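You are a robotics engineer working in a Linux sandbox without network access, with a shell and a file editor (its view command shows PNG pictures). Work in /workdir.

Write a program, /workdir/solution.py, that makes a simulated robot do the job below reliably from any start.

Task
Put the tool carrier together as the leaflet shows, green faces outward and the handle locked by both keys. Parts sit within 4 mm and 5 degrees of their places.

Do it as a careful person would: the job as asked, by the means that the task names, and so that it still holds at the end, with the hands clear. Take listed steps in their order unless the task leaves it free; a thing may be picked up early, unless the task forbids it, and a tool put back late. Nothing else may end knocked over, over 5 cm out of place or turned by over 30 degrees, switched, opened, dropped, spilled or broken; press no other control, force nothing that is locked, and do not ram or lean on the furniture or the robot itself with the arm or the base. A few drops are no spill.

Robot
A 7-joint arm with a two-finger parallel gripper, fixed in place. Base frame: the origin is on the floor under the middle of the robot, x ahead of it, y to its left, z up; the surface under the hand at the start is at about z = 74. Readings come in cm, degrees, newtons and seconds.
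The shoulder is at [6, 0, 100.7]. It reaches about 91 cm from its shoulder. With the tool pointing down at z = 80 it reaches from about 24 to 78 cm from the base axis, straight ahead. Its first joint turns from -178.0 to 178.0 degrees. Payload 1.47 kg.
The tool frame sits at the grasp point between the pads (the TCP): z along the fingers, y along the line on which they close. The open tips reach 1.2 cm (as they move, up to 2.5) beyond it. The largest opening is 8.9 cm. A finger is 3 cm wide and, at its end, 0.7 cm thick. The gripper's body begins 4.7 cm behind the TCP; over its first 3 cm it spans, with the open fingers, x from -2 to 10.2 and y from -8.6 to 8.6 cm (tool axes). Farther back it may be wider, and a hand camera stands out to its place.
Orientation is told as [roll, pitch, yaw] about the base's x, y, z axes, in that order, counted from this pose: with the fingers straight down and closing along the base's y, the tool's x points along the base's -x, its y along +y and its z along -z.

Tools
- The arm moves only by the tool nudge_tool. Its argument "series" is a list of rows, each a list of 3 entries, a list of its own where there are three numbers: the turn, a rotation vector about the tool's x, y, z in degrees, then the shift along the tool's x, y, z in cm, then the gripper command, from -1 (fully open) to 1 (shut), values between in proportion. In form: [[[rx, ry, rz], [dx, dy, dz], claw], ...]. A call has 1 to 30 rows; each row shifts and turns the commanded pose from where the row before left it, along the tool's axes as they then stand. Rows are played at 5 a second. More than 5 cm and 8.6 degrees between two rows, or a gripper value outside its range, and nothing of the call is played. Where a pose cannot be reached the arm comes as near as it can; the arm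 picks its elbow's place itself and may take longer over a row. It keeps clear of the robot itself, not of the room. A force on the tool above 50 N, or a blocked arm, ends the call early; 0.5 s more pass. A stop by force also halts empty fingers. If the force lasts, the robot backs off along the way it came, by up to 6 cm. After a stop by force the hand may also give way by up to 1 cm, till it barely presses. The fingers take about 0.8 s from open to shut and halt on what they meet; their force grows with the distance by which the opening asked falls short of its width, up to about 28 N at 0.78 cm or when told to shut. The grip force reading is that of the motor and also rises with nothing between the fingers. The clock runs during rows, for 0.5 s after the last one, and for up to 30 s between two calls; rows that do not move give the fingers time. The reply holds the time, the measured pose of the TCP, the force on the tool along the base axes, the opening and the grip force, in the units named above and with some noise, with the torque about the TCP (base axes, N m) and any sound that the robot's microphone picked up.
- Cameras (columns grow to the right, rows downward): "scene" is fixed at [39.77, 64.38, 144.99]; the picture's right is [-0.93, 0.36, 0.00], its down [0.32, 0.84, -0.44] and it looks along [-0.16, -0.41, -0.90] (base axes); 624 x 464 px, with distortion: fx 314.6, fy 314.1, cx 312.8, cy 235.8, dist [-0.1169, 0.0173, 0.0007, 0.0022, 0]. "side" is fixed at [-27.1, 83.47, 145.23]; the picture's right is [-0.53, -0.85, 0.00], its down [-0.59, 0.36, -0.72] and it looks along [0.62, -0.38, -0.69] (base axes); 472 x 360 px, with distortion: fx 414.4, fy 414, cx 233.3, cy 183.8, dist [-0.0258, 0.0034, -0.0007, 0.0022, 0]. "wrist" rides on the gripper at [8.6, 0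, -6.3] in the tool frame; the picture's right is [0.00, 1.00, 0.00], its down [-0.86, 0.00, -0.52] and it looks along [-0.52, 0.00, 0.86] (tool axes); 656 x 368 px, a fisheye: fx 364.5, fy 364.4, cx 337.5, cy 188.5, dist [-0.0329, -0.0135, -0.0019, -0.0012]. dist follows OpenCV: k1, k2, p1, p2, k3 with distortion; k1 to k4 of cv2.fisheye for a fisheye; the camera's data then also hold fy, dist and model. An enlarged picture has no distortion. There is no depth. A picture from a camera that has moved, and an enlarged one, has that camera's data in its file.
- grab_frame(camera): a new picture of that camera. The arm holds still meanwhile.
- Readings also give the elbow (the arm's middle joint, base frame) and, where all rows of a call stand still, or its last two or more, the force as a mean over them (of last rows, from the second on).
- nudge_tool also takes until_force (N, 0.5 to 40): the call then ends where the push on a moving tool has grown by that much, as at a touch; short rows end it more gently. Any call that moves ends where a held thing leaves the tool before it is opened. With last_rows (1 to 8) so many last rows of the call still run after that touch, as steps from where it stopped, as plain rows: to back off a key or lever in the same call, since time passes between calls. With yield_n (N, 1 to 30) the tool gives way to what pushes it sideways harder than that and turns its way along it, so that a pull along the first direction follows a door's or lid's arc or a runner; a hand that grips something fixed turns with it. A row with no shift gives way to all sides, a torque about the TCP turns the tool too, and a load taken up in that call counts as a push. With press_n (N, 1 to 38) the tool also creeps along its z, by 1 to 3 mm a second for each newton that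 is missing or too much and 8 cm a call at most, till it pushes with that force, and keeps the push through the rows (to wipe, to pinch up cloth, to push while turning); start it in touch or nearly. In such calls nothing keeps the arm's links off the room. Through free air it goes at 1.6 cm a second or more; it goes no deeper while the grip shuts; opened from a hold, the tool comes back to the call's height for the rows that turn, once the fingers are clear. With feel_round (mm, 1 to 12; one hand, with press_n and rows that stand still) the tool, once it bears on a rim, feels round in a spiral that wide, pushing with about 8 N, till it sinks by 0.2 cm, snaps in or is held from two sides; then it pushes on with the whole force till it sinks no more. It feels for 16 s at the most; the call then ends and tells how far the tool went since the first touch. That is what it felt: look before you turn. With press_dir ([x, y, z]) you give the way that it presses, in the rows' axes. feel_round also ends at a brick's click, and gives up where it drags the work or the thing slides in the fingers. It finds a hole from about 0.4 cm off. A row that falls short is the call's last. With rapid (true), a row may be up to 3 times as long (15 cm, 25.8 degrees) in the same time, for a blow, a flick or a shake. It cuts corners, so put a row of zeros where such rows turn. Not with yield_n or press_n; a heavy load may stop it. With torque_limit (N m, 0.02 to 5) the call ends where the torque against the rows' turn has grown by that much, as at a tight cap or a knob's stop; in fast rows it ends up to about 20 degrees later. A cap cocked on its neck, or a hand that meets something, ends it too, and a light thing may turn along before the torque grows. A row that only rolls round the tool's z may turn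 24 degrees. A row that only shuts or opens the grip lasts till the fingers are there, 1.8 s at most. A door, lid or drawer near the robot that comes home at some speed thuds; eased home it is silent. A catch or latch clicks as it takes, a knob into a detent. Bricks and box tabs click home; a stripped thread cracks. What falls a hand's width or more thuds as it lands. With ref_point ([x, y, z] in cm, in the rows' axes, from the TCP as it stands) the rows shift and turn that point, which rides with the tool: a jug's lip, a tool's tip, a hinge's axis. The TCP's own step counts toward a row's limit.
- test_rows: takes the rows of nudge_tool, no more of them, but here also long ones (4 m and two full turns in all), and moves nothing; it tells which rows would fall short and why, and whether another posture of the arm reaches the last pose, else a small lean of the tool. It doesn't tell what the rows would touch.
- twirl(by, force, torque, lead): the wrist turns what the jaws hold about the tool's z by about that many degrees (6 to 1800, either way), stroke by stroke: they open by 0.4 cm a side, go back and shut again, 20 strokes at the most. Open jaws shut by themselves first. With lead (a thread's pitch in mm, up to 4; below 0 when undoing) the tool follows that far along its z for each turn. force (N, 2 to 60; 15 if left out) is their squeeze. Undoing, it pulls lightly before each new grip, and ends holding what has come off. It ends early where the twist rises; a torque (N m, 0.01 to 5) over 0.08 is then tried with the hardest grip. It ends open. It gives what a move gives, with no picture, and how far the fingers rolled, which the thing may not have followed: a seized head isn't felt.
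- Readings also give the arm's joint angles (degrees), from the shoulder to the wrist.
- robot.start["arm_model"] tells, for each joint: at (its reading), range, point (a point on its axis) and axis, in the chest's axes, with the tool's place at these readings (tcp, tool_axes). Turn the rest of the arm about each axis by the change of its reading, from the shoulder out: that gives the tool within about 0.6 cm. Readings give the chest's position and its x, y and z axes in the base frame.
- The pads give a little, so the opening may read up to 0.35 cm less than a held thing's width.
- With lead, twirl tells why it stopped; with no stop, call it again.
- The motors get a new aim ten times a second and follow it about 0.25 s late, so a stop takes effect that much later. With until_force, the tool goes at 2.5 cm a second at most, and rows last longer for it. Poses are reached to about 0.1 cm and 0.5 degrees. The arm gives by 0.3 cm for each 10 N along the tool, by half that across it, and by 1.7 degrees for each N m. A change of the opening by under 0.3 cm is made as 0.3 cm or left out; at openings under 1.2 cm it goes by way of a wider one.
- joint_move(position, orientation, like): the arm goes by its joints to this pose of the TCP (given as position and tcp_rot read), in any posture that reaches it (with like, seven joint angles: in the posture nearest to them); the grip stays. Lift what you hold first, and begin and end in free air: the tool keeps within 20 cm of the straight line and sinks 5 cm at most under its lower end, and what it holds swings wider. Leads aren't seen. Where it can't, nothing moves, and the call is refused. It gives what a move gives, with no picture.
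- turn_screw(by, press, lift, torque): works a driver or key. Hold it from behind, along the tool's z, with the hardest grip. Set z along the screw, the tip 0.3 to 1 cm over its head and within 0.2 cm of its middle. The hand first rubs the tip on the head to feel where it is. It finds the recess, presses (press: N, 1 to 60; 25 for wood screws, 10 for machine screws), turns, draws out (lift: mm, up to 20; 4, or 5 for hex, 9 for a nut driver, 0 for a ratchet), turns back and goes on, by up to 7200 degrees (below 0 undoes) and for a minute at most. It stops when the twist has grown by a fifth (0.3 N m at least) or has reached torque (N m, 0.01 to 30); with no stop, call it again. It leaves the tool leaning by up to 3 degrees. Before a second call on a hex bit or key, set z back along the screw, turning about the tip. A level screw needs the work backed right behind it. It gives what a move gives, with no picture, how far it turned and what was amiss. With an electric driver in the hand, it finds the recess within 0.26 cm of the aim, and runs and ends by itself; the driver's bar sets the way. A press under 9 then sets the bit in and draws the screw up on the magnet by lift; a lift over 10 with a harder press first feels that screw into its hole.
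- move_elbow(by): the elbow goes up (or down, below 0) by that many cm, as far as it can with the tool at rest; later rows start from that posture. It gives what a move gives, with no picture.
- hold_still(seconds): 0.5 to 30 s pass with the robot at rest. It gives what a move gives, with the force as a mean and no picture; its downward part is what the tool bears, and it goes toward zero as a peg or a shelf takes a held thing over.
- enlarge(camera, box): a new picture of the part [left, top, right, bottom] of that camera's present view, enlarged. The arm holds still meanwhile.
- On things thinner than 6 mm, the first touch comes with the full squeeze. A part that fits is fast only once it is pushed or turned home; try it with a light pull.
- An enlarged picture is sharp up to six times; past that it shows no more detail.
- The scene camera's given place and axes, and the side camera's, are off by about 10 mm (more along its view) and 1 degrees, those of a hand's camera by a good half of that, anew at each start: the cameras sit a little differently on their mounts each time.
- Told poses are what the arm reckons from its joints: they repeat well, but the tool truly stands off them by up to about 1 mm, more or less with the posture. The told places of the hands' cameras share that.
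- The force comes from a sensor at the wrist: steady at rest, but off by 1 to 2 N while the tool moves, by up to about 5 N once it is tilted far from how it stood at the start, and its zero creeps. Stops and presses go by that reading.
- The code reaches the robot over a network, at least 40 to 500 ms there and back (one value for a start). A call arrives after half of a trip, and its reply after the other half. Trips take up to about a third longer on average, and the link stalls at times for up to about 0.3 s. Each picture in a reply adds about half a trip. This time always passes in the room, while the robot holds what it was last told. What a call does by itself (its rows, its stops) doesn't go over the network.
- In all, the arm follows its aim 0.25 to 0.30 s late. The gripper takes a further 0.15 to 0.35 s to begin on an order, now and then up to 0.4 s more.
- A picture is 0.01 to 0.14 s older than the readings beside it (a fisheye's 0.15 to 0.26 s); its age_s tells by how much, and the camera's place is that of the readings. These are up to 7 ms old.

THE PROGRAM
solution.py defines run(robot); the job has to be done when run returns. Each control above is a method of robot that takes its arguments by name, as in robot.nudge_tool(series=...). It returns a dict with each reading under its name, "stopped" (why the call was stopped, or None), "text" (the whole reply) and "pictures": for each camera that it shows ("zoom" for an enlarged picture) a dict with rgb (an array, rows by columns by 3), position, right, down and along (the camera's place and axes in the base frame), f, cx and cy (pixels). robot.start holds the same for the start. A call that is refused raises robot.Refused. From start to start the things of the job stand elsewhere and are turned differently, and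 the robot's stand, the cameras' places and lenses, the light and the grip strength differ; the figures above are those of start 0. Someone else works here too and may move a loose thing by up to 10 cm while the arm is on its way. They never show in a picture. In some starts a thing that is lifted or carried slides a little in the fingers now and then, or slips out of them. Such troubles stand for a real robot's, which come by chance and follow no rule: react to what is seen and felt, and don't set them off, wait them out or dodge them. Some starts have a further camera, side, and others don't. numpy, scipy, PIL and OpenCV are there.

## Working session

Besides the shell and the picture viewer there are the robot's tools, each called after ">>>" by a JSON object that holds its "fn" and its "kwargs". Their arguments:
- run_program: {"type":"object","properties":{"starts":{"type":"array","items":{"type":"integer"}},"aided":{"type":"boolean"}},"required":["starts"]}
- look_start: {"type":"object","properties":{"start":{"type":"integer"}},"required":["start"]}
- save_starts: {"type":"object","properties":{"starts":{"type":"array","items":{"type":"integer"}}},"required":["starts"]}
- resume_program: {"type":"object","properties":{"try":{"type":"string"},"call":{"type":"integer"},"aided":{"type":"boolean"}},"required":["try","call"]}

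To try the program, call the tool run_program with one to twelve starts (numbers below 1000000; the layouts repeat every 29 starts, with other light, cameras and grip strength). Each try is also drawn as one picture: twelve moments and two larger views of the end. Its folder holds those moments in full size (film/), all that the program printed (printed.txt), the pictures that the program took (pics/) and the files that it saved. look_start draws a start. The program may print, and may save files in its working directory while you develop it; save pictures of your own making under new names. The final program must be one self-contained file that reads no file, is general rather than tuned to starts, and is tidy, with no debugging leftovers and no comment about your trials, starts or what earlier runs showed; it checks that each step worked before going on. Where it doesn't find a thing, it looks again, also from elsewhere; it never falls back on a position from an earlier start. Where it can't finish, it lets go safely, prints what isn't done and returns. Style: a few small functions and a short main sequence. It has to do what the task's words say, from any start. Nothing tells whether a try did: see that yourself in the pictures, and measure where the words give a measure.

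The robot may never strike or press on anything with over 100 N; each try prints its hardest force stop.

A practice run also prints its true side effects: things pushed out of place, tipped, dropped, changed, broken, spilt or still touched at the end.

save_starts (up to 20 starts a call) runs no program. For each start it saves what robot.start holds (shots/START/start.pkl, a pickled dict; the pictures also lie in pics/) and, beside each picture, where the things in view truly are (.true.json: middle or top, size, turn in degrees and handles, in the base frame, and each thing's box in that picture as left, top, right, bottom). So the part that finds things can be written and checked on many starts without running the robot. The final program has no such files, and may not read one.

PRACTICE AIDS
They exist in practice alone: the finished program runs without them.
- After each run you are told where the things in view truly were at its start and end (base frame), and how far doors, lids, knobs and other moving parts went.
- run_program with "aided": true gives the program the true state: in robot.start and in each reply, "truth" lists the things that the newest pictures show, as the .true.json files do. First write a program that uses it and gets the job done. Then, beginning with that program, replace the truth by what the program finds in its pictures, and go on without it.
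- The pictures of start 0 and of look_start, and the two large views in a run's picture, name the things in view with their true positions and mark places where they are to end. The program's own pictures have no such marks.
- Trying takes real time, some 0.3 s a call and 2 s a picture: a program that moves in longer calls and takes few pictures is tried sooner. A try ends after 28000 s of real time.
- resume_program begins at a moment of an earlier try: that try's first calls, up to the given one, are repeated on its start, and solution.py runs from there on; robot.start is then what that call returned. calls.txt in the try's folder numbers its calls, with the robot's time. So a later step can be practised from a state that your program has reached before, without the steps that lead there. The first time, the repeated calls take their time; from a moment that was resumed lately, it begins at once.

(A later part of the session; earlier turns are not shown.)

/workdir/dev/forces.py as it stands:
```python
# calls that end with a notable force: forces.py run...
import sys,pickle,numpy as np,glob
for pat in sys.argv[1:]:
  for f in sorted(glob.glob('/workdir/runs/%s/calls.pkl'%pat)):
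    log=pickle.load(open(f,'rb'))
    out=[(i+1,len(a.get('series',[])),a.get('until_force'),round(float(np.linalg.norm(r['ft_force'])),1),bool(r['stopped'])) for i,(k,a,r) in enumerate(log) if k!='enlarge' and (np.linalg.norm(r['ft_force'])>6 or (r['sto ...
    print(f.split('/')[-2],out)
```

View /workdir/runs/055_start48/film.png

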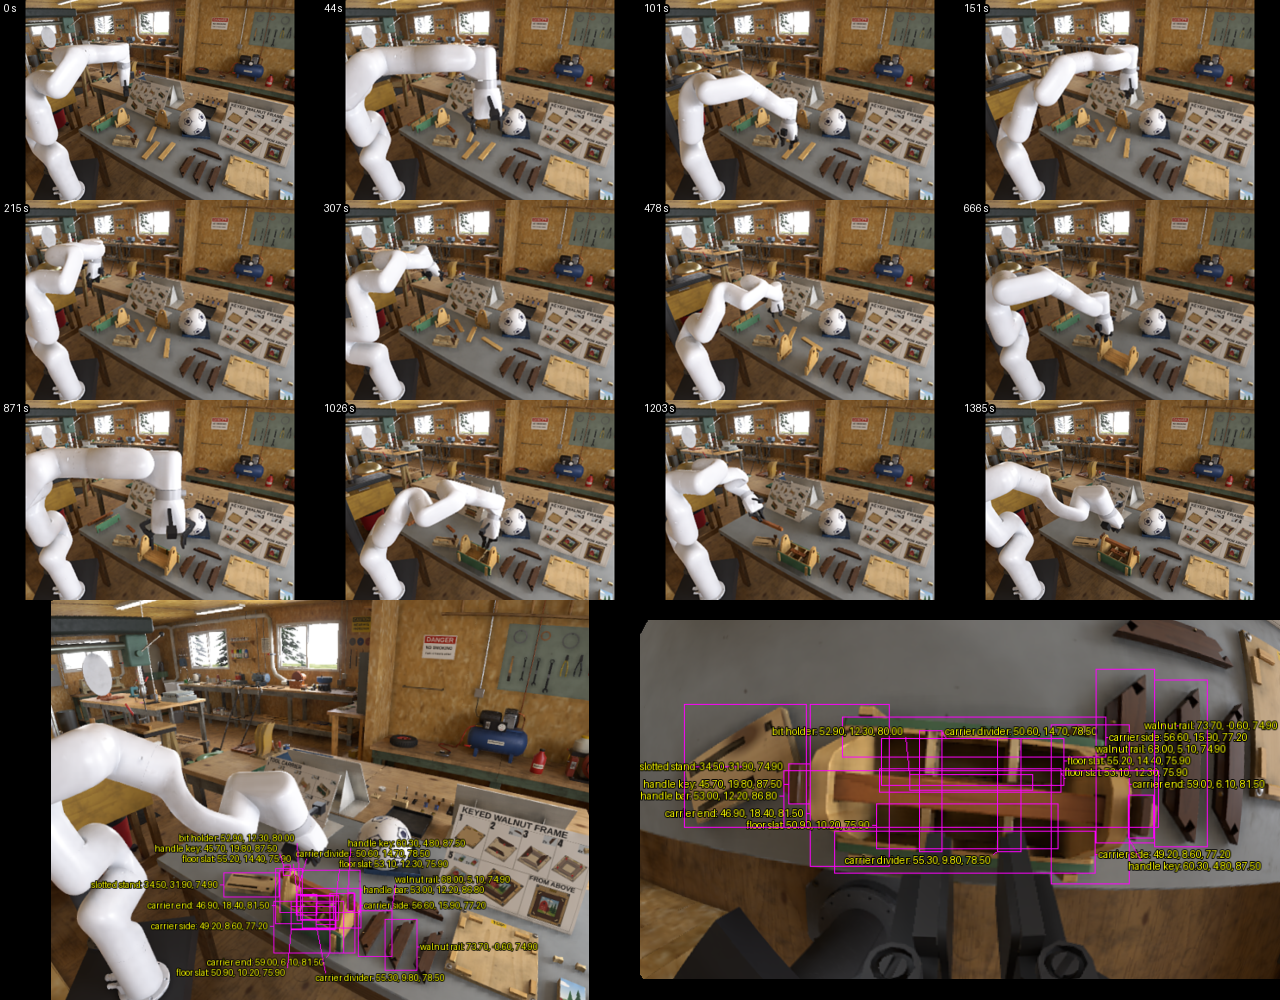

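```bash
cd /workdir/dev; cat slips.py; python3 slips.py 2>&1 | tail -50
```

```text
import pickle,glob,numpy as np,re,os
for f in sorted(glob.glob('../runs/0[234]*/calls.pkl')):
    L=pickle.load(open(f,'rb')); log=open(f.replace('calls.pkl','log.txt')).read()
    if 'resume' in log[:3000] or 'DEVDROP' in log: tag='(res)'
    else: tag=''
    n=len(re.findall('  grip ',log)); out=[]
    t0=None
    for i,(k,a,r) in enumerate(L):
        if k!='nudge_tool': continue
        shut=a['series'][0][2]>0.99
        if shut and t0 is None and r['opening']>0.4: t0=r['time']; p0=np.array(r['position']); i0=i
        if t0 is not None and shut and r['opening']<0.3:
            out.append('%d: dt %.1f..%.1f calls %d dz %.1f dxy %.1f'%(i+1,last-t0,r['time']-t0,i-i0,r['position'][2]-p0[2],np.linalg.norm((np.array(r['position'])-p0)[:2]))); t0=None
        if not shut: t0=None
        last=r['time']
    print(f[8:20],tag,'grips',n,re.findall(r'the (\w[\w ]*) slipped',log),out)
029_start10/  grips 17 [] []
029_start11/  grips 16 [] []
029_start12/  grips 16 [] []
029_start14/  grips 16 [] []
029_start8/c  grips 17 [] []
030_start10/ (res) grips 2 [] []
031_start12/ (res) grips 0 [] []
032_start1/c (res) grips 1 [] []
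034_start14/  grips 0 [] []
035_start14/  grips 2 ['side'] ['31: dt 1.7..2.9 calls 2 dz 5.5 dxy 0.1']
036_start14/  grips 0 [] []
037_start14/  grips 1 [] []
038_start14/  grips 6 [] []
039_start15/  grips 9 [] []
039_start16/  grips 16 [] []
039_start17/  grips 18 ['key'] ['381: dt 0.0..1.5 calls 1 dz 2.5 dxy 0.0']
039_start19/  grips 16 [] []
039_start20/  grips 24 [] []
039_start21/  grips 6 [] ['63: dt 14.4..17.5 calls 7 dz 6.8 dxy 8.6']
040_start21/  grips 8 ['slat', 'end', 'end', 'end'] ['46: dt 1.9..3.7 calls 2 dz 17.4 dxy 0.1', '130: dt 1.8..4.9 calls 2 dz 19.4 dxy 6.3', '193: dt 1.6..4.5 calls 2 dz 6.4 dxy 0.2']
040_start22/  grips 16 [] []
040_start24/  grips 16 [] []
040_start25/  grips 12 ['slat', 'side', 'side'] ['185: dt 0.0..1.8 calls 1 dz 2.5 dxy 0.0', '310: dt 1.6..3.2 calls 2 dz 18.1 dxy 0.0', '383: dt 1.6..4.4 calls 2 dz 18.1 dxy 9.8']
040_start26/  grips 16 [] []
040_start27/  grips 20 ['side', 'handle bar'] ['221: dt 1.6..3.9 calls 2 dz 21.0 dxy 1.7', '602: dt 1.6..3.7 calls 2 dz 25.3 dxy 0.1']
041_start21/  grips 4 [] []
042_start21/  grips 1 [] []
043_start12/ (res) grips 9 ['key', 'slat', 'end', 'divider', 'side', 'bit holder', 'divider', 'key', 'side'] []
043_start16/ (res) grips 7 ['key', 'handle bar', 'slat', 'divider', 'bit holder', 'divider', 'key'] []
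043_start22/ (res) grips 8 ['key', 'slat', 'end', 'divider', 'side', 'bit holder', 'divider', 'side'] ['65: dt 0.0..1.5 calls 1 dz 2.5 dxy 0.0']
043_start26/ (res) grips 7 ['key', 'slat', 'end', 'divider', 'side', 'key', 'side'] []
043_start3/c (res) grips 8 ['key', 'slat', 'divider', 'side', 'bit holder', 'divider', 'key', 'side'] []
043_start7/c (res) grips 7 ['key', 'handle bar', 'slat', 'end', 'divider', 'bit holder', 'key'] []
044_start1/c (res) grips 12 ['slat', 'end', 'side'] []
044_start13/ (res) grips 28 ['end', 'slat', 'side', 'divider', 'key', 'bit holder', 'handle bar'] []
044_start9/c (res) grips 16 ['end', 'slat', 'side'] []
045_start18/ (res) grips 16 ['slat', 'end', 'side', 'side', 'divider'] ['431: dt 1.7..3.2 calls 2 dz 13.5 dxy 0.1']
045_start20/ (res) grips 14 ['slat', 'end', 'side', 'divider'] []
045_start5/c (res) grips 16 ['end', 'end'] ['1092: dt 7.4..8.9 calls 3 dz 20.6 dxy 10.2']
045_start9/c (res) grips 20 ['end', 'slat', 'side', 'divider'] []
046_start5/c (res) grips 6 ['end'] ['63: dt 1.7..6.0 calls 2 dz 7.1 dxy 7.1']
047_start24/  grips 2 [] []
047_start25/  grips 1 ['end'] ['57: dt 1.5..3.0 calls 2 dz 11.3 dxy 0.1']
047_start26/  grips 5 [] []
047_start27/  grips 2 ['end'] ['84: dt 1.6..3.1 calls 2 dz 11.5 dxy 0.0']
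048_start10/ (res) grips 24 ['bit holder', 'divider', 'key', 'handle bar'] []
048_start18/ (res) grips 22 ['divider', 'bit holder', 'handle bar', 'handle bar', 'handle bar'] ['719: dt 1.7..6.6 calls 2 dz 15.0 dxy 4.7', '822: dt 1.7..4.3 calls 2 dz 20.7 dxy 3.2']
048_start20/ (res) grips 22 ['divider', 'bit holder', 'handle bar'] []
048_start6/c (res) grips 24 ['divider', 'bit holder', 'handle bar', 'key'] []
049_start20/ (res) grips 4 [] []
```

>>> {"fn": "run_program", "kwargs": {"starts": [49,51,53,55,56]}}

```text
start 49: the program ran to its end; ended at 918 s after 425 calls; force stops 0; side effects: none; picture: runs/056_start49/film.png
truly, at the start (base frame, cm): carrier end middle [41.2, 54.0, 81.5], turned -42.0 degrees; carrier end middle [69.0, 31.6, 81.5], turned -119.0 degrees; floor slat middle [52.1, 21.9, 74.7], turned 66.0 degrees; floor slat middle [56.8, 45.1, 74.7], turned -4.0 degrees; floor slat middle [64.1, 14.5, 74.7], turned 34.0 degrees; carrier side middle [25.0, 58.8, 77.2], turned 37.0 degrees; carrier divider middle [29.8, 38.5, 76.4], turned 37.0 degrees; handle key middle [35.1, 31.5, 77.3], turned 37.0 degrees; carrier side middle [19.3, 63.5, 77.2], turned -137.0 degrees; carrier divider middle [33.6, 41.4, 76.4], turned 37.0 degrees; handle key middle [38.9, 34.4, 77.3], turned 37.0 degrees; bit holder middle [46.4, 31.5, 74.8], turned 57.0 degrees; handle bar middle [27.8, 52.5, 75.1], turned 48.0 degrees; slotted stand middle [33.1, 38.0, 74.9], turned -53.0 degrees
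truly, at the end (base frame, cm): carrier end middle [61.2, 35.3, 81.5], turned -85.0 degrees; carrier end middle [62.9, 18.1, 81.5], turned 95.0 degrees; floor slat middle [62.2, 26.7, 75.9], turned -84.0 degrees; floor slat middle [59.2, 26.4, 75.9], turned 96.0 degrees; floor slat middle [65.1, 27.0, 75.9], turned -84.0 degrees; carrier side middle [67.2, 27.2, 77.2], turned 96.0 degrees; carrier divider middle [61.7, 30.1, 78.5], turned 95.0 degrees; handle key middle [63.1, 16.3, 87.5], turned -85.0 degrees; carrier side middle [56.8, 26.2, 77.2], turned -84.0 degrees; carrier divider middle [62.3, 23.3, 78.5], turned 95.0 degrees; handle key middle [61.1, 37.1, 87.5], turned -84.0 degrees; bit holder middle [62.0, 26.7, 80.0], turned 95.0 degrees; handle bar middle [62.1, 26.7, 86.8], turned 96.0 degrees; walnut rail middle [71.6, 8.6, 74.9], turned 44.0 degrees; soccer ball middle [83.3, 43.4, 84.2], turned -71.0 degrees; walnut rail middle [77.2, 3.0, 74.9], turned 46.0 degrees
The tool carrier is together and its handle is locked.

start 51: the program ran to its end; ended at 1000 s after 404 calls; force stops 0; side effects: none; picture: runs/056_start51/film.png
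truly, at the start (base frame, cm): carrier end middle [47.9, 23.9, 81.5], turned -68.0 degrees; carrier end middle [59.1, -3.6, 81.5], turned -177.0 degrees; floor slat middle [38.3, -5.5, 74.7], turned -1.0 degrees; floor slat middle [45.1, -13.2, 74.7], turned -4.0 degrees; floor slat middle [49.1, -26.8, 74.7], turned 3.0 degrees; carrier side middle [42.1, 35.4, 77.2], turned 1.0 degrees; carrier divider middle [32.7, 9.7, 76.4], turned -3.0 degrees; handle key middle [32.3, 0.9, 77.3], turned -3.0 degrees; carrier side middle [52.2, 41.5, 77.2], turned -179.0 degrees; carrier divider middle [37.5, 9.4, 76.4], turned -3.0 degrees; handle key middle [37.1, 0.6, 77.3], turned -3.0 degrees; bit holder middle [52.1, 11.4, 74.8], turned 129.0 degrees; handle bar middle [51.8, 46.3, 75.1], turned 176.0 degrees
truly, at the end (base frame, cm): carrier end middle [52.3, 23.9, 81.5], turned -92.0 degrees; carrier end middle [51.6, 6.7, 81.5], turned 88.0 degrees; floor slat middle [54.9, 15.2, 75.9], turned -93.0 degrees; floor slat middle [48.9, 15.4, 75.9], turned -93.0 degrees; floor slat middle [51.9, 15.3, 75.9], turned -93.0 degrees; carrier side middle [46.7, 15.5, 77.2], turned -92.0 degrees; carrier divider middle [52.0, 18.7, 78.5], turned 88.0 degrees; handle key middle [51.5, 4.7, 87.5], turned -92.0 degrees; carrier side middle [57.2, 15.1, 77.2], turned 88.0 degrees; carrier divider middle [51.8, 11.9, 78.5], turned -92.0 degrees; handle key middle [52.4, 25.7, 87.5], turned 88.0 degrees; bit holder middle [51.9, 15.3, 80.0], turned -92.0 degrees; handle bar middle [52.0, 15.2, 86.8], turned -92.0 degrees; slotted stand middle [34.9, 7.1, 74.9], turned -92.0 degrees; carrier leaflet middle [75.5, 9.8, 87.3], turned -94.0 degrees
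The tool carrier is together and its handle is locked.

start 53: the program ran to its end; ended at 1683 s after 624 calls; force stops 0; side effects: none; picture: runs/056_start53/film.png
truly, at the start (base frame, cm): carrier end middle [25.2, 59.3, 81.5], turned -54.0 degrees; carrier end middle [47.6, 37.7, 81.5], turned -130.0 degrees; floor slat middle [35.6, 30.2, 74.7], turned 42.0 degrees; floor slat middle [34.5, 49.5, 74.7], turned -21.0 degrees; floor slat middle [48.6, 22.2, 74.7], turned 52.0 degrees; carrier side middle [19.4, 67.0, 77.2], turned 51.0 degrees; carrier divider middle [13.3, 41.5, 76.4], turned 34.0 degrees; handle key middle [18.3, 34.3, 77.3], turned 34.0 degrees; carrier side middle [13.2, 68.7, 77.2], turned -143.0 degrees; carrier divider middle [17.3, 44.3, 76.4], turned 34.0 degrees; handle key middle [22.3, 37.0, 77.3], turned 34.0 degrees; bit holder middle [25.6, 30.5, 74.8], turned 68.0 degrees; handle bar middle [11.9, 80.7, 75.1], turned 58.0 degrees; slotted stand middle [16.7, 40.9, 74.9], turned -56.0 degrees
truly, at the end (base frame, cm): carrier end middle [45.1, 19.9, 81.5], turned 108.0 degrees; carrier end middle [39.7, 36.3, 81.5], turned -72.0 degrees; floor slat middle [45.3, 29.1, 75.9], turned 108.0 degrees; floor slat middle [39.5, 27.2, 75.9], turned 108.0 degrees; floor slat middle [42.4, 28.2, 75.9], turned -72.0 degrees; carrier side middle [37.4, 26.5, 77.2], turned -72.0 degrees; carrier divider middle [43.5, 24.9, 78.5], turned 108.0 degrees; handle key middle [45.6, 18.1, 87.5], turned -72.0 degrees; carrier side middle [47.4, 29.8, 77.2], turned 108.0 degrees; carrier divider middle [41.3, 31.4, 78.5], turned 108.0 degrees; handle key middle [39.1, 38.1, 87.5], turned -72.0 degrees; bit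 holder middle [42.4, 28.2, 80.0], turned -72.0 degrees; handle bar middle [42.4, 28.1, 86.8], turned 108.0 degrees; walnut rail middle [53.9, 12.1, 74.9], turned 44.0 degrees; walnut rail middle [59.6, 6.5, 74.9], turned 46.0 degrees; soccer ball middle [69.3, 44.1, 84.2], turned -61.0 degrees
Step 1: the end slipped out of the fingers.
Step 10: the bit holder did not go in.
The tool carrier is together and its handle is locked.

start 55: the program ran to its end; ended at 1104 s after 471 calls; force stops 0; side effects: none; picture: runs/056_start55/film.png
truly, at the start (base frame, cm): carrier end middle [25.0, 53.7, 81.5], turned -12.0 degrees; carrier end middle [52.1, 29.5, 81.5], turned -139.0 degrees; floor slat middle [37.5, 47.8, 74.7], turned 75.0 degrees; floor slat middle [42.8, 19.4, 74.7], turned 41.0 degrees; floor slat middle [58.3, 15.4, 74.7], turned 58.0 degrees; carrier side middle [19.0, 60.5, 77.2], turned 44.0 degrees; carrier divider middle [19.3, 33.6, 76.4], turned 65.0 degrees; handle key middle [27.3, 29.9, 77.3], turned 65.0 degrees; carrier side middle [18.5, 69.2, 77.2], turned -136.0 degrees; carrier divider middle [21.3, 37.9, 76.4], turned 65.0 degrees; handle key middle [29.3, 34.2, 77.3], turned 65.0 degrees; bit holder middle [36.7, 25.2, 74.8], turned -99.0 degrees; handle bar middle [13.1, 70.1, 75.1], turned -134.0 degrees; slotted stand middle [22.5, 34.7, 74.9], turned -25.0 degrees
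truly, at the end (base frame, cm): carrier end middle [37.7, 49.0, 81.5], turned -52.0 degrees; carrier end middle [48.2, 35.4, 81.5], turned 128.0 degrees; floor slat middle [45.4, 44.1, 75.9], turned -52.0 degrees; floor slat middle [40.7, 40.4, 75.9], turned 128.0 degrees; floor slat middle [43.0, 42.3, 75.9], turned -52.0 degrees; carrier side middle [47.1, 45.4, 77.2], turned 128.0 degrees; carrier divider middle [40.9, 44.9, 78.5], turned 128.0 degrees; handle key middle [36.5, 50.5, 87.5], turned -52.0 degrees; carrier side middle [38.8, 39.0, 77.2], turned -52.0 degrees; carrier divider middle [45.0, 39.5, 78.5], turned 128.0 degrees; handle key middle [49.4, 34.0, 87.5], turned -52.0 degrees; bit holder middle [42.9, 42.2, 80.0], turned -52.0 degrees; handle bar middle [43.0, 42.2, 86.8], turned -52.0 degrees; slotted stand middle [22.5, 34.7, 74.9], turned -25.0 degrees; soccer ball middle [71.9, 32.8, 84.2], turned -57.0 degrees; carrier leaflet middle [55.9, 67.2, 87.3], turned -43.0 degrees
Step 1: the slat is not where it was.
The tool carrier is together and its handle is locked.

start 56: the program ran to its end; ended at 1076 s after 478 calls; force stops 0; side effects: none; picture: runs/056_start56/film.png
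truly, at the start (base frame, cm): carrier end middle [31.5, 56.4, 81.5], turned -32.0 degrees; carrier end middle [62.0, 30.4, 81.5], turned -169.0 degrees; floor slat middle [45.6, 29.2, 74.7], turned -131.0 degrees; floor slat middle [45.0, 17.9, 74.7], turned 46.0 degrees; floor slat middle [54.6, 13.7, 74.7], turned 46.0 degrees; carrier side middle [13.7, 51.7, 77.2], turned 37.0 degrees; carrier divider middle [17.0, 37.1, 76.4], turned 66.0 degrees; handle key middle [25.0, 33.5, 77.3], turned 66.0 degrees; carrier side middle [12.0, 59.5, 77.2], turned -132.0 degrees; carrier divider middle [18.9, 41.5, 76.4], turned 66.0 degrees; handle key middle [26.9, 37.9, 77.3], turned 66.0 degrees; bit holder middle [38.8, 41.6, 74.8], turned -41.0 degrees; handle bar middle [10.6, 66.7, 75.1], turned 48.0 degrees; slotted stand middle [20.1, 38.3, 74.9], turned -24.0 degrees
truly, at the end (base frame, cm): carrier end middle [31.6, 53.8, 81.5], turned -43.0 degrees; carrier end middle [44.2, 42.1, 81.5], turned 137.0 degrees; floor slat middle [39.9, 50.1, 75.9], turned -43.0 degrees; floor slat middle [35.8, 45.7, 75.9], turned 137.0 degrees; floor slat middle [37.9, 47.9, 75.9], turned -43.0 degrees; carrier side middle [34.3, 44.1, 77.2], turned -43.0 degrees; carrier divider middle [40.3, 45.6, 78.5], turned 137.0 degrees; handle key middle [30.2, 55.1, 87.5], turned -43.0 degrees; carrier side middle [41.5, 51.8, 77.2], turned 137.0 degrees; carrier divider middle [35.4, 50.3, 78.5], turned 137.0 degrees; handle key middle [45.5, 40.8, 87.5], turned -43.0 degrees; bit holder middle [37.9, 47.9, 80.0], turned 137.0 degrees; handle bar middle [37.9, 48.0, 86.8], turned 137.0 degrees; slotted stand middle [20.1, 38.3, 74.9], turned -23.0 degrees; carrier leaflet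 middle [55.1, 70.5, 87.3], turned -49.0 degrees
Step 4: the slat slipped out of the fingers.
The tool carrier is together and its handle is locked.
```

```bash
cd /workdir; grep -c BUG runs/056_*/log.txt; python3 dev/forces.py '056_*'; grep -E "TROUBLE|unwind|hemmed|push |wobble|wriggle" runs/056_*/log.txt | cut -c1-170; awk '/== state 9 /{f=1} /== state 10 /{f=0} f' runs/056_start53/log.txt | grep -v -E "   go|confirm|elbow|also" | cut -c1-200
```

```text
runs/056_start49/log.txt:0
runs/056_start51/log.txt:0
runs/056_start53/log.txt:0
runs/056_start55/log.txt:0
runs/056_start56/log.txt:0
056_start49 []
056_start51 []
056_start53 [(71, 7, 8, 0.6, True), (425, 25, 9, 7.8, False), (427, 25, 9, 6.1, False), (429, 25, 9, 5.9, True), (441, 25, 9, 6.2, False), (443, 25, 9, 6.5, True), (445, 25, 9, 4.4, True)]
056_start55 []
056_start56 [(128, 5, None, 0.5, True), (364, 25, 9, 4.2, True), (366, 25, 9, 2.6, True)]
runs/056_start49/log.txt:  unwind [-34.7, 15.5, 58.2, 109.0, 6.6, 41.0, -44.8] ((0.0656106725760579), (0.33838227236246304))
runs/056_start49/log.txt:  wobble 0.86 [-0.9 -0.3 -0.2] False
runs/056_start51/log.txt:  wriggle [-0.01  0.01  3.    0.02  0.1  -0.12] [ 0.7 -0.6  0.2]
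runs/056_start51/log.txt:  unwind [-47.8, -26.8, 79.4, 141.1, 6.3, 57.8, 116.1] ((0.039495666979713615), (0.4548192641579365))
runs/056_start51/log.txt:  wobble 0.95 [ 0.5 -0.2  0.2] False
runs/056_start51/log.txt:  wobble 0.90 [ 0.7 -0.5  0.7] False
runs/056_start53/log.txt:  unwind [-3.9, 30.0, 58.5, 92.4, -26.5, 72.4, -80.6] ((0.10806225492385667), (0.4051823478450077))
runs/056_start53/log.txt:TROUBLE 0 the end slipped out of the fingers
runs/056_start53/log.txt:  unwind [-41.5, -39.6, 127.0, 103.4, 24.3, 58.2, -77.5] ((0.06535652137547476), (0.3417603470790197))
runs/056_start53/log.txt:  unwind [-15.0, 17.1, 68.1, 115.1, -18.4, 59.3, 43.4] ((0.052221357675381004), (0.41897287488363105))
runs/056_start53/log.txt:  wriggle [ 0.07 -0.    2.85 -0.19 -0.25  0.28] [-0.9 -0.1 -0.4]
runs/056_start53/log.txt:  wriggle [-0.16 -0.01  1.41 -0.19  0.58  0.12] [ 0.9 -0.5  7.7]
runs/056_start53/log.txt:  wriggle [-0.11 -0.04  1.23 -0.19  1.08  0.52] [ 0.  -1.2  6. ]
runs/056_start53/log.txt:  wriggle [-0.34  0.23  1.17 -0.29  1.48  0.69] [-0.5 -2.2  5.5]
runs/056_start53/log.txt:  wriggle [-0.08  0.02  0.95  0.18  1.2   0.2 ] [-0.2  0.4  6.2]
runs/056_start53/log.txt:  wriggle [-0.16  0.02  0.96  0.09  1.2   0.27] [-1.4 -2.7  5.8]
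runs/056_start53/log.txt:  wriggle [-0.33  0.16  0.93 -0.01  1.4   0.44] [ 1.6 -0.3  4.1]
runs/056_start53/log.txt:TROUBLE 9 the bit holder did not go in
runs/056_start53/log.txt:  wriggle [ 0.02 -0.01  0.7   0.   -0.17  0.05] [-0.6 -0.8 -0.8]
runs/056_start53/log.txt:  wriggle [ 0.02 -0.13  0.33 -0.1   0.13  0.37] [-1.6 -0.8  2.5]
runs/056_start53/log.txt:  wobble 0.92 [-0.7 -1.8 -2.9] False
runs/056_start55/log.txt:TROUBLE 0 the slat is not where it was
runs/056_start55/log.txt:  wriggle [-0.17 -0.04  2.8   0.3   0.45  0.27] [1.1 0.5 0.2]
runs/056_start55/log.txt:  unwind [10.5, -16.1, 74.0, 142.1, -10.6, 50.8, 114.9] ((0.0740392352174157), (0.15438232496944568))
runs/056_start55/log.txt:  wriggle [ 0.07 -0.06  0.42 -0.45 -0.49  0.13] [-1.3 -0.1  4.4]
runs/056_start55/log.txt:  wobble 0.87 [-0.4 -0.2 -1.6] False
runs/056_start56/log.txt:TROUBLE 3 the slat slipped out of the fingers
runs/056_start56/log.txt:  wriggle [-0.05 -0.08  2.84 -0.29  0.02 -0.02] [-1.1 -0.5 -0.5]
runs/056_start56/log.txt:  wriggle [-0.04 -0.04  2.77  0.5  -0.13 -0.58] [-0.3 -0.3 -0.4]
runs/056_start56/log.txt:  wriggle [-0.02 -0.03  0.97  0.    0.73  0.03] [1.1 0.4 3.5]
runs/056_start56/log.txt:  wriggle [-0.13  0.09  0.9   0.09  1.23  0.66] [-0.5 -2.3  3.5]
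runs/056_start56/log.txt:  wriggle [-0.17  0.15  0.93 -0.    1.13  0.43] [ 0.1 -1.   2.4]
runs/056_start56/log.txt:  wriggle [-0.13 -0.01  0.19  0.   -0.14 -0.01] [ 0.8 -0.6 -0.2]
== state 9 call 407 time 1112.70 cpu 62
pick bit holder 0.35 [-0.94  0.    3.  ] [-0.  0.  1.] 4.40 0 [57.03 35.27 77.03 10.31  1.79 -9.84]
  sight bit holder [ 0.03 -0.04 -0.01  0.   -0.    0.  ]
  there bit holder 0.88 #59
  there bit holder 0.88 #60
  grip 2.40 2.40 [ 0.1 -0.5 -0.6]
   refit bit holder 54.03 102.00 62.00 70.00 [ -0.17   0.01   0.13  -0.   -10.16  -0.01] TAKEN
   refit end 4 8 4 8 [ 0.  0. -0. -0. -0. -0.] 
  measure 0.73 [ -0.11   0.07   0.14   0.   -10.19  -0.02] carrier [-0.01  0.03 -0.01  0.    0.   -0.04] #61
  lower [-0.01 -0.03  0.03 -0.09 -0.02  0.14] [ 1.  -0.3  1.5]
   refit bit holder 38.61 92.00 54.00 58.00 [-0.13  0.02  0.27 -0.   -9.45 -0.01] TAKEN
   refit end 4 8 4 8 [ 0. -0. -0.  0. -0. -0.] 
  measure 0.75 [-0.04  0.08  0.28 -0.   -9.48 -0.03] carrier [ 0.01  0.01 -0.02 -0.   -0.   -0.01] #62
   STOP 424 stopped in row 4: the force on the tool changed by as much as was asked; the commanded pos
  lower [-0.08  0.04  1.46 -0.19  0.08  0.12] [ 1.1 -0.3  2.3]
  wriggle [-0.16 -0.01  1.41 -0.19  0.58  0.12] [ 0.9 -0.5  7.7]
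   STOP 426 stopped in row 5: the force on the tool changed by as much as was asked; the commanded pos
  lower [-0.15  0.02  1.3  -0.19  0.38  0.32] [ 0.6 -0.7  2.5]
  wriggle [-0.11 -0.04  1.23 -0.19  1.08  0.52] [ 0.  -1.2  6. ]
   STOP 428 stopped in row 5: the force on the tool changed by as much as was asked; the commanded pos
  lower [-0.14 -0.01  1.21 -0.29  1.28  0.79] [ 0.7 -0.7  3.2]
   STOP 429 stopped in row 15: the force on the tool changed by as much as was asked; the commanded po
  wriggle [-0.34  0.23  1.17 -0.29  1.48  0.69] [-0.5 -2.2  5.5]
   STOP 430 stopped in row 2: the force on the tool changed by as much as was asked; the commanded pos
  lower [-0.39  0.27  1.17 -0.38  1.38  0.46] [-0.4 -2.8  4.2]
   refit bit holder 27.84 82.00 54.91 60.00 [-0.16  0.08  0.02 -0.   -9.31 -0.04] TAKEN
   refit end 4 8 4 8 [-0. -0. -0. -0. -0. -0.] 
  measure 0.73 [-0.28  0.09  0.   -0.   -9.33 -0.03] carrier [-0.03 -0.11  0.   -0.    0.   -0.23] #63
  lower [0.02 0.04 0.01 0.1  0.02 0.06] [ 1.2 -0.2  1.2]
   refit bit holder 27.46 81.00 54.06 59.00 [-0.16  0.07  0.07 -0.   -9.49 -0.03] TAKEN
   refit end 4 8 4 8 [-0.    0.   -0.   -0.   -0.    0.01] 
  measure 0.74 [-0.29  0.09  0.05 -0.   -9.5  -0.03] carrier [ 0.01  0.01  0.   -0.    0.    0.15] #64
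   STOP 440 stopped in row 9: the force on the tool changed by as much as was asked; the commanded pos
  lower [-0.08 -0.    1.05  0.09  0.6  -0.03] [ 1.3 -0.2  2.1]
  wriggle [-0.08  0.02  0.95  0.18  1.2   0.2 ] [-0.2  0.4  6.2]
   STOP 442 stopped in row 4: the force on the tool changed by as much as was asked; the commanded pos
  lower [-0.03  0.01  0.95  0.28  1.2   0.03] [ 2.1 -0.1  2.9]
   STOP 443 stopped in row 15: the force on the tool changed by as much as was asked; the commanded po
  wriggle [-0.16  0.02  0.96  0.09  1.2   0.27] [-1.4 -2.7  5.8]
   STOP 444 stopped in row 2: the force on the tool changed by as much as was asked; the commanded pos
  lower [-0.16  0.07  0.97  0.09  1.1   0.27] [-0.2 -2.8  4.1]
   STOP 445 stopped in row 14: the force on the tool changed by as much as was asked; the commanded po
  wriggle [-0.33  0.16  0.93 -0.01  1.4   0.44] [ 1.6 -0.3  4.1]
   STOP 446 stopped in row 4: the force on the tool changed by as much as was asked; the commanded pos
  lower [-0.41  0.16  0.9  -0.01  1.5   0.54] [ 0.3 -0.9  3.4]
TROUBLE 9 the bit holder did not go in
== state T2 call 447 time 1218.00 cpu 64
parking bit holder 0.85
   refit bit holder 24.00 96.00 66.00 82.00 [-0.1   0.1  -0.63 -0.   -7.6  -0.03] TAKEN
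   refit end 4 8 4 8 [-0.  0.  0.  0. -0. -0.] 
  measure 0.69 [-0.25  0.03 -0.65  0.   -7.61 -0.  ] carrier [-0.  0.  0.  0. -0. -0.] #65
  lower [0.03 0.05 0.02 0.19 0.01 0.08] [-0.1 -0.2 -0.1]
tour 3 call 498
   refit end 9.40 14.80 48.80 61.80 [ 0.02 -0.01  0.   -0.   -0.   -0.1 ] 
carrier [(0.83), (0.79), (0.71), (0.72), (0.67), (0.86), (0.87), (0.76), (0.8)]
mount [-0.5  -0.63 -0.1  -0.24 -0.24 -0.62] 14 missing []
   refit end 4 8 4 8 [-0. -0. -0.  0.  0. -0.] 
  inspect divider 0.82 moved [-0.02  0.01 -0.01  0.06 -0.01  0.03] off [ 0.03 -0.06  0.   -0.16  0.    0.27] #66
   refit divider 31.00 36.00 4 8 [-0.   -0.   -0.03 -0.04  0.16 -0.03] 
== state 9 call 502 time 1363.80 cpu 75
pick bit holder 0.01 [0.94 0.   3.  ] [0. 0. 1.] 4.40 0 [ 67.51  55.15  77.01 -40.4   -6.48  -7.62]
  sight bit holder [-0.01  0.01 -0.01 -0.    0.   -0.2 ]
  there bit holder 0.88 #67
  there bit holder 0.88 #68
  grip 2.40 2.40 [ 0.2 -0.8  0.1]
   refit bit holder 4 8 19.00 23.00 [ 0.02  0.01 -0.09  0.    1.17  0.  ] 
   refit end 4 8 4 8 [ 0. -0.  0.  0.  0.  0.] 
  measure 0.78 [-0.03 -0.07  0.    0.    0.03  0.02] carrier [-0.02 -0.02 -0.   -0.   -0.   -0.02] #69
  lower [ 0.05  0.01  0.    0.   -0.17  0.04] [-0.5 -0.7 -1. ]
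   refit bit holder 4 8 20.00 24.00 [ 0.02  0.01 -0.12  0.    1.24  0.  ] 
   refit end 4 8 4 8 [ 0.  0.  0. -0.  0.  0.] 
  measure 0.72 [-0.09 -0.06 -0.    0.    0.03  0.01] carrier [ 0.02 -0.01 -0.   -0.   -0.   -0.02] #70
   STOP 519 stopped in row 9: the force on the tool changed by as much as was asked; the commanded pos
  lower [-0.01  0.06  1.1   0.   -0.07  0.05] [-0.2 -0.5 -0.2]
  wriggle [ 0.02 -0.01  0.7   0.   -0.17  0.05] [-0.6 -0.8 -0.8]
   STOP 521 stopped in row 5: the force on the tool changed by as much as was asked; the commanded pos
  lower [ 0.06 -0.04  0.63  0.   -0.17  0.05] [-0.4 -0.6 -0.3]
  wriggle [ 0.02 -0.13  0.33 -0.1   0.13  0.37] [-1.6 -0.8  2.5]
   STOP 523 stopped in row 6: the force on the tool changed by as much as was asked; the commanded pos
  lower [ 0.08 -0.07  0.23  0.    0.13  0.25] [-0.4 -0.7 -0.8]
   refit end 4 8 4 8 [-0.    0.   -0.    0.    0.    0.01] 
  inspect bit holder 0.78 moved [ 0.11 -0.06  0.01 -0.02 -0.01  0.28] off [-0.01 -0.03  0.    0.02  0.01  0.4 ] #71
   refit bit holder 4 8 4.40 8.40 [ 0.01  0.    0.03  0.01  1.35 -0.18] 
```

>>> {"fn": "run_program", "kwargs": {"starts": [58,59,60,61,62]}}

```text
start 58: the program ran to its end; ended at 979 s after 403 calls; force stops 0; side effects: none; picture: runs/057_start58/film.png
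truly, at the start (base frame, cm): carrier end middle [33.3, 57.9, 81.5], turned -47.0 degrees; carrier end middle [57.6, 35.9, 81.5], turned -138.0 degrees; floor slat middle [47.7, 54.7, 74.7], turned 54.0 degrees; floor slat middle [51.4, 45.2, 74.7], turned 48.0 degrees; floor slat middle [51.0, 17.9, 74.7], turned -40.0 degrees; carrier side middle [31.4, 69.1, 77.2], turned 61.0 degrees; carrier divider middle [21.4, 45.0, 76.4], turned 61.0 degrees; handle key middle [29.1, 40.8, 77.3], turned 61.0 degrees; carrier side middle [19.4, 67.8, 77.2], turned -127.0 degrees; carrier divider middle [23.8, 49.2, 76.4], turned 61.0 degrees; handle key middle [31.5, 45.0, 77.3], turned 61.0 degrees; bit holder middle [38.1, 34.5, 74.8], turned -141.0 degrees; handle bar middle [16.9, 76.4, 75.1], turned 50.0 degrees; slotted stand middle [24.7, 46.0, 74.9], turned -29.0 degrees
truly, at the end (base frame, cm): carrier end middle [66.4, 22.6, 81.5], turned 128.0 degrees; carrier end middle [55.9, 36.2, 81.5], turned -52.0 degrees; floor slat middle [63.5, 31.3, 75.9], turned -52.0 degrees; floor slat middle [58.7, 27.6, 75.9], turned -53.0 degrees; floor slat middle [61.1, 29.5, 75.9], turned 128.0 degrees; carrier side middle [57.0, 26.2, 77.2], turned -52.0 degrees; carrier divider middle [59.1, 32.1, 78.5], turned 128.0 degrees; handle key middle [67.5, 21.2, 87.5], turned 128.0 degrees; carrier side middle [65.3, 32.6, 77.2], turned 128.0 degrees; carrier divider middle [63.2, 26.7, 78.5], turned 128.0 degrees; handle key middle [54.7, 37.7, 87.5], turned -52.0 degrees; bit holder middle [61.2, 29.5, 80.0], turned -53.0 degrees; handle bar middle [61.1, 29.5, 86.8], turned -52.0 degrees; soccer ball middle [81.6, 39.3, 84.2], turned -51.0 degrees; walnut rail middle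 [68.0, 12.1, 74.9], turned 44.0 degrees; walnut rail middle [73.7, 6.5, 74.9], turned 46.0 degrees
The tool carrier is together and its handle is locked.

start 59: the program ran to its end; ended at 2124 s after 812 calls; force stops 0; side effects: none; picture: runs/057_start59/film.png
truly, at the start (base frame, cm): carrier end middle [54.0, 8.3, 81.5], turned -97.0 degrees; carrier end middle [64.9, -11.1, 81.5], turned 151.0 degrees; floor slat middle [50.4, -26.5, 74.7], turned 1.0 degrees; floor slat middle [47.1, -37.1, 74.7], turned -167.0 degrees; floor slat middle [49.0, -12.3, 74.7], turned -12.0 degrees; carrier side middle [57.1, 24.3, 77.2], turned 3.0 degrees; carrier divider middle [38.7, 7.4, 76.4], turned 0.0 degrees; handle key middle [38.7, -1.4, 77.3], turned 0.0 degrees; carrier side middle [55.0, 30.0, 77.2], turned -177.0 degrees; carrier divider middle [43.5, 7.3, 76.4], turned 0.0 degrees; handle key middle [43.5, -1.5, 77.3], turned 0.0 degrees; bit holder middle [60.4, 2.3, 74.8], turned 171.0 degrees; handle bar middle [54.0, 18.4, 75.1], turned -6.0 degrees; slotted stand middle [41.1, 5.0, 74.9], turned -90.0 degrees
truly, at the end (base frame, cm): carrier end middle [50.2, -17.9, 81.5], turned -101.0 degrees; carrier end middle [46.9, -34.8, 81.5], turned 79.0 degrees; floor slat middle [51.6, -26.8, 75.9], turned 79.0 degrees; floor slat middle [45.7, -25.7, 75.9], turned -101.0 degrees; floor slat middle [48.6, -26.3, 75.9], turned -101.0 degrees; carrier side middle [43.4, -25.3, 77.2], turned -101.0 degrees; carrier divider middle [47.9, -29.6, 78.5], turned -101.0 degrees; handle key middle [46.6, -36.6, 87.5], turned 79.0 degrees; carrier side middle [53.7, -27.3, 77.2], turned 79.0 degrees; carrier divider middle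 [49.2, -23.0, 78.5], turned 79.0 degrees; handle key middle [50.6, -16.1, 87.5], turned -101.0 degrees; bit holder middle [48.6, -26.3, 80.0], turned 79.0 degrees; handle bar middle [48.6, -26.3, 86.8], turned 79.0 degrees; walnut rail middle [46.7, -44.5, 74.9], turned -1.0 degrees; walnut rail middle [46.7, -52.5, 74.9], turned 1.0 degrees; walnut rail middle [62.7, -52.5, 74.9], turned -89.0 degrees
Step 1: the slat slipped out of the fingers.
Step 1: the slat slipped out of the fingers.
Step 3: the slat slipped out of the fingers.
Step 10: the bit holder slipped out of the fingers.
Step 13: the key slipped out of the fingers.
The tool carrier is together and its handle is locked.

start 60: the program ran to its end; ended at 1838 s after 720 calls; force stops 0; side effects: none; picture: runs/057_start60/film.png
truly, at the start (base frame, cm): carrier end middle [52.5, 21.4, 81.5], turned -120.0 degrees; carrier end middle [46.7, -13.6, 81.5], turned -169.0 degrees; floor slat middle [34.5, -9.8, 74.7], turned 37.0 degrees; floor slat middle [50.0, 6.2, 74.7], turned 86.0 degrees; floor slat middle [43.6, -25.1, 74.7], turned 7.0 degrees; carrier side middle [41.1, 30.9, 77.2], turned -9.0 degrees; carrier divider middle [34.0, 10.4, 76.4], turned 5.0 degrees; handle key middle [34.8, 1.6, 77.3], turned 5.0 degrees; carrier side middle [46.4, 39.3, 77.2], turned -164.0 degrees; carrier divider middle [38.7, 10.8, 76.4], turned 5.0 degrees; handle key middle [39.6, 2.0, 77.3], turned 5.0 degrees; bit holder middle [61.5, 7.4, 74.8], turned 78.0 degrees; handle bar middle [42.6, 46.1, 75.1], turned 177.0 degrees
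truly, at the end (base frame, cm): carrier end middle [52.9, -9.5, 81.5], turned -92.0 degrees; carrier end middle [52.3, -26.8, 81.5], turned 88.0 degrees; floor slat middle [55.7, -18.2, 75.9], turned 88.0 degrees; floor slat middle [52.7, -18.1, 75.9], turned -92.0 degrees; floor slat middle [49.7, -18.1, 75.9], turned -92.0 degrees; carrier side middle [47.4, -18.0, 77.2], turned -92.0 degrees; carrier divider middle [52.5, -21.5, 78.5], turned 88.0 degrees; handle key middle [52.2, -28.7, 87.5], turned -92.0 degrees; carrier side middle [57.8, -18.3, 77.2], turned 88.0 degrees; carrier divider middle [52.8, -14.8, 78.5], turned 88.0 degrees; handle key middle [53.0, -7.7, 87.5], turned -92.0 degrees; bit holder middle [52.6, -18.1, 80.0], turned 88.0 degrees; handle bar middle [52.6, -18.2, 86.8], turned 88.0 degrees; soccer ball middle [70.7, -27.7, 84.2], turned -83.0 degrees; walnut rail middle [41.7, -34.5, 74.9], turned -1.0 degrees; walnut rail middle [57.7, -42.5, 74.9], turned -89.0 degrees
truly, parts that move: third grey pliers jaw turns from 0 (shut) to 28 (open) degrees: 13.1 at the start, 13.1 to 13.1 on the way, 13.1 at the end
Step 5: the slat slipped out of the fingers.
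Step 4: the slat does not sit in its place.
Step 4: the slat is not where it was.
Step 11: the handle bar slipped out of the fingers.
The tool carrier is together and its handle is locked.

start 61: the program ran to its end; ended at 1340 s after 576 calls; force stops 0; side effects: none; picture: runs/057_start61/film.png
truly, at the start (base frame, cm): carrier end middle [56.7, 12.1, 81.5], turned -83.0 degrees; carrier end middle [58.3, -25.5, 81.5], turned -164.0 degrees; floor slat middle [38.8, -10.8, 74.7], turned -26.0 degrees; floor slat middle [41.5, -21.7, 74.7], turned -12.0 degrees; floor slat middle [39.0, -34.6, 74.7], turned 26.0 degrees; carrier side middle [49.7, 22.6, 77.2], turned 9.0 degrees; carrier divider middle [37.4, 12.6, 76.4], turned -2.0 degrees; handle key middle [37.1, 3.8, 77.3], turned -2.0 degrees; carrier side middle [43.5, 28.1, 77.2], turned -178.0 degrees; carrier divider middle [42.2, 12.5, 76.4], turned -2.0 degrees; handle key middle [41.9, 3.7, 77.3], turned -2.0 degrees; bit holder middle [58.9, 0.1, 74.8], turned -143.0 degrees; handle bar middle [47.9, 35.5, 75.1], turned 4.0 degrees; slotted stand middle [39.7, 10.2, 74.9], turned -92.0 degrees; carrier leaflet middle [77.1, 3.0, 87.3], turned -95.0 degrees
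truly, at the end (base frame, cm): carrier end middle [61.7, -22.1, 81.5], turned -100.0 degrees; carrier end middle [58.5, -39.0, 81.5], turned 80.0 degrees; floor slat middle [57.3, -30.1, 75.9], turned 79.0 degrees; floor slat middle [60.2, -30.6, 75.9], turned 79.0 degrees; floor slat middle [63.2, -31.1, 75.9], turned 79.0 degrees; carrier side middle [55.0, -29.7, 77.2], turned -101.0 degrees; carrier divider middle [59.5, -33.9, 78.5], turned 80.0 degrees; handle key middle [58.2, -40.9, 87.5], turned 80.0 degrees; carrier side middle [65.3, -31.5, 77.2], turned 79.0 degrees; carrier divider middle [60.7, -27.2, 78.5], turned 80.0 degrees; handle key middle [62.0, -20.3, 87.5], turned -101.0 degrees; bit holder middle [60.1, -30.6, 80.3], turned -99.0 degrees; handle bar middle [60.1, -30.6, 86.8], turned -100.0 degrees; soccer ball middle [77.4, -46.1, 84.2], turned -92.0 degrees; walnut rail middle [41.7, -44.5, 74.9], turned -1.0 degrees; walnut rail middle [57.7, -52.5, 74.9], turned -89.0 degrees
Step 3: the slat is not where it was.
Step 9: the divider slipped out of the fingers.
The tool carrier is together and its handle is locked.

start 62: the program ran to its end; ended at 1347 s after 565 calls; force stops 0; side effects: none; picture: runs/057_start62/film.png
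truly, at the start (base frame, cm): carrier end middle [55.7, 26.3, 81.5], turned -74.0 degrees; carrier end middle [57.9, -8.9, 81.5], turned 159.0 degrees; floor slat middle [40.6, 3.3, 74.7], turned -17.0 degrees; floor slat middle [38.8, -6.5, 74.7], turned -7.0 degrees; floor slat middle [43.6, -17.0, 74.7], turned -22.0 degrees; carrier side middle [46.1, 36.9, 77.2], turned -2.0 degrees; carrier divider middle [35.2, 27.3, 76.4], turned 3.0 degrees; handle key middle [35.7, 18.5, 77.3], turned 3.0 degrees; carrier side middle [42.2, 42.2, 77.2], turned -178.0 degrees; carrier divider middle [40.0, 27.6, 76.4], turned 3.0 degrees; handle key middle [40.5, 18.8, 77.3], turned 3.0 degrees; bit holder middle [54.1, 14.9, 74.8], turned -69.0 degrees; handle bar middle [52.2, 51.0, 75.1], turned 0.0 degrees; walnut rail middle [41.7, -29.5, 74.9], turned -1.0 degrees; walnut rail middle [41.7, -37.5, 74.9], turned 1.0 degrees; carrier leaflet middle [76.6, 15.9, 87.3], turned -84.0 degrees
truly, at the end (base frame, cm): carrier end middle [60.5, -9.4, 81.5], turned -130.0 degrees; carrier end middle [49.6, -22.6, 81.5], turned 51.0 degrees; floor slat middle [55.1, -16.1, 75.9], turned 50.0 degrees; floor slat middle [57.4, -18.0, 75.9], turned 50.0 degrees; floor slat middle [52.8, -14.2, 75.9], turned 50.0 degrees; carrier side middle [59.1, -19.3, 77.2], turned 51.0 degrees; carrier divider middle [57.2, -13.4, 78.5], turned 50.0 degrees; handle key middle [48.4, -24.1, 87.5], turned -129.0 degrees; carrier side middle [51.0, -12.7, 77.2], turned -129.0 degrees; carrier divider middle [52.9, -18.6, 78.5], turned -129.0 degrees; handle key middle [61.7, -8.0, 87.5], turned -129.0 degrees; bit holder middle [55.1, -15.9, 80.0], turned 50.0 degrees; handle bar middle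 [55.0, -16.0, 86.8], turned 51.0 degrees; walnut rail middle [41.7, -29.5, 74.9], turned -1.0 degrees; walnut rail middle [57.7, -37.5, 74.9], turned -89.0 degrees; walnut rail middle [41.7, -37.5, 74.9], turned 1.0 degrees
truly, parts that move: third grey pliers jaw turns from 0 (shut) to 28 (open) degrees: 15 at the start, 15 to 15 on the way, 15 at the end
Step 4: the slat slipped out of the fingers.
Step 7: the side slipped out of the fingers.
The tool carrier is together and its handle is locked.
```

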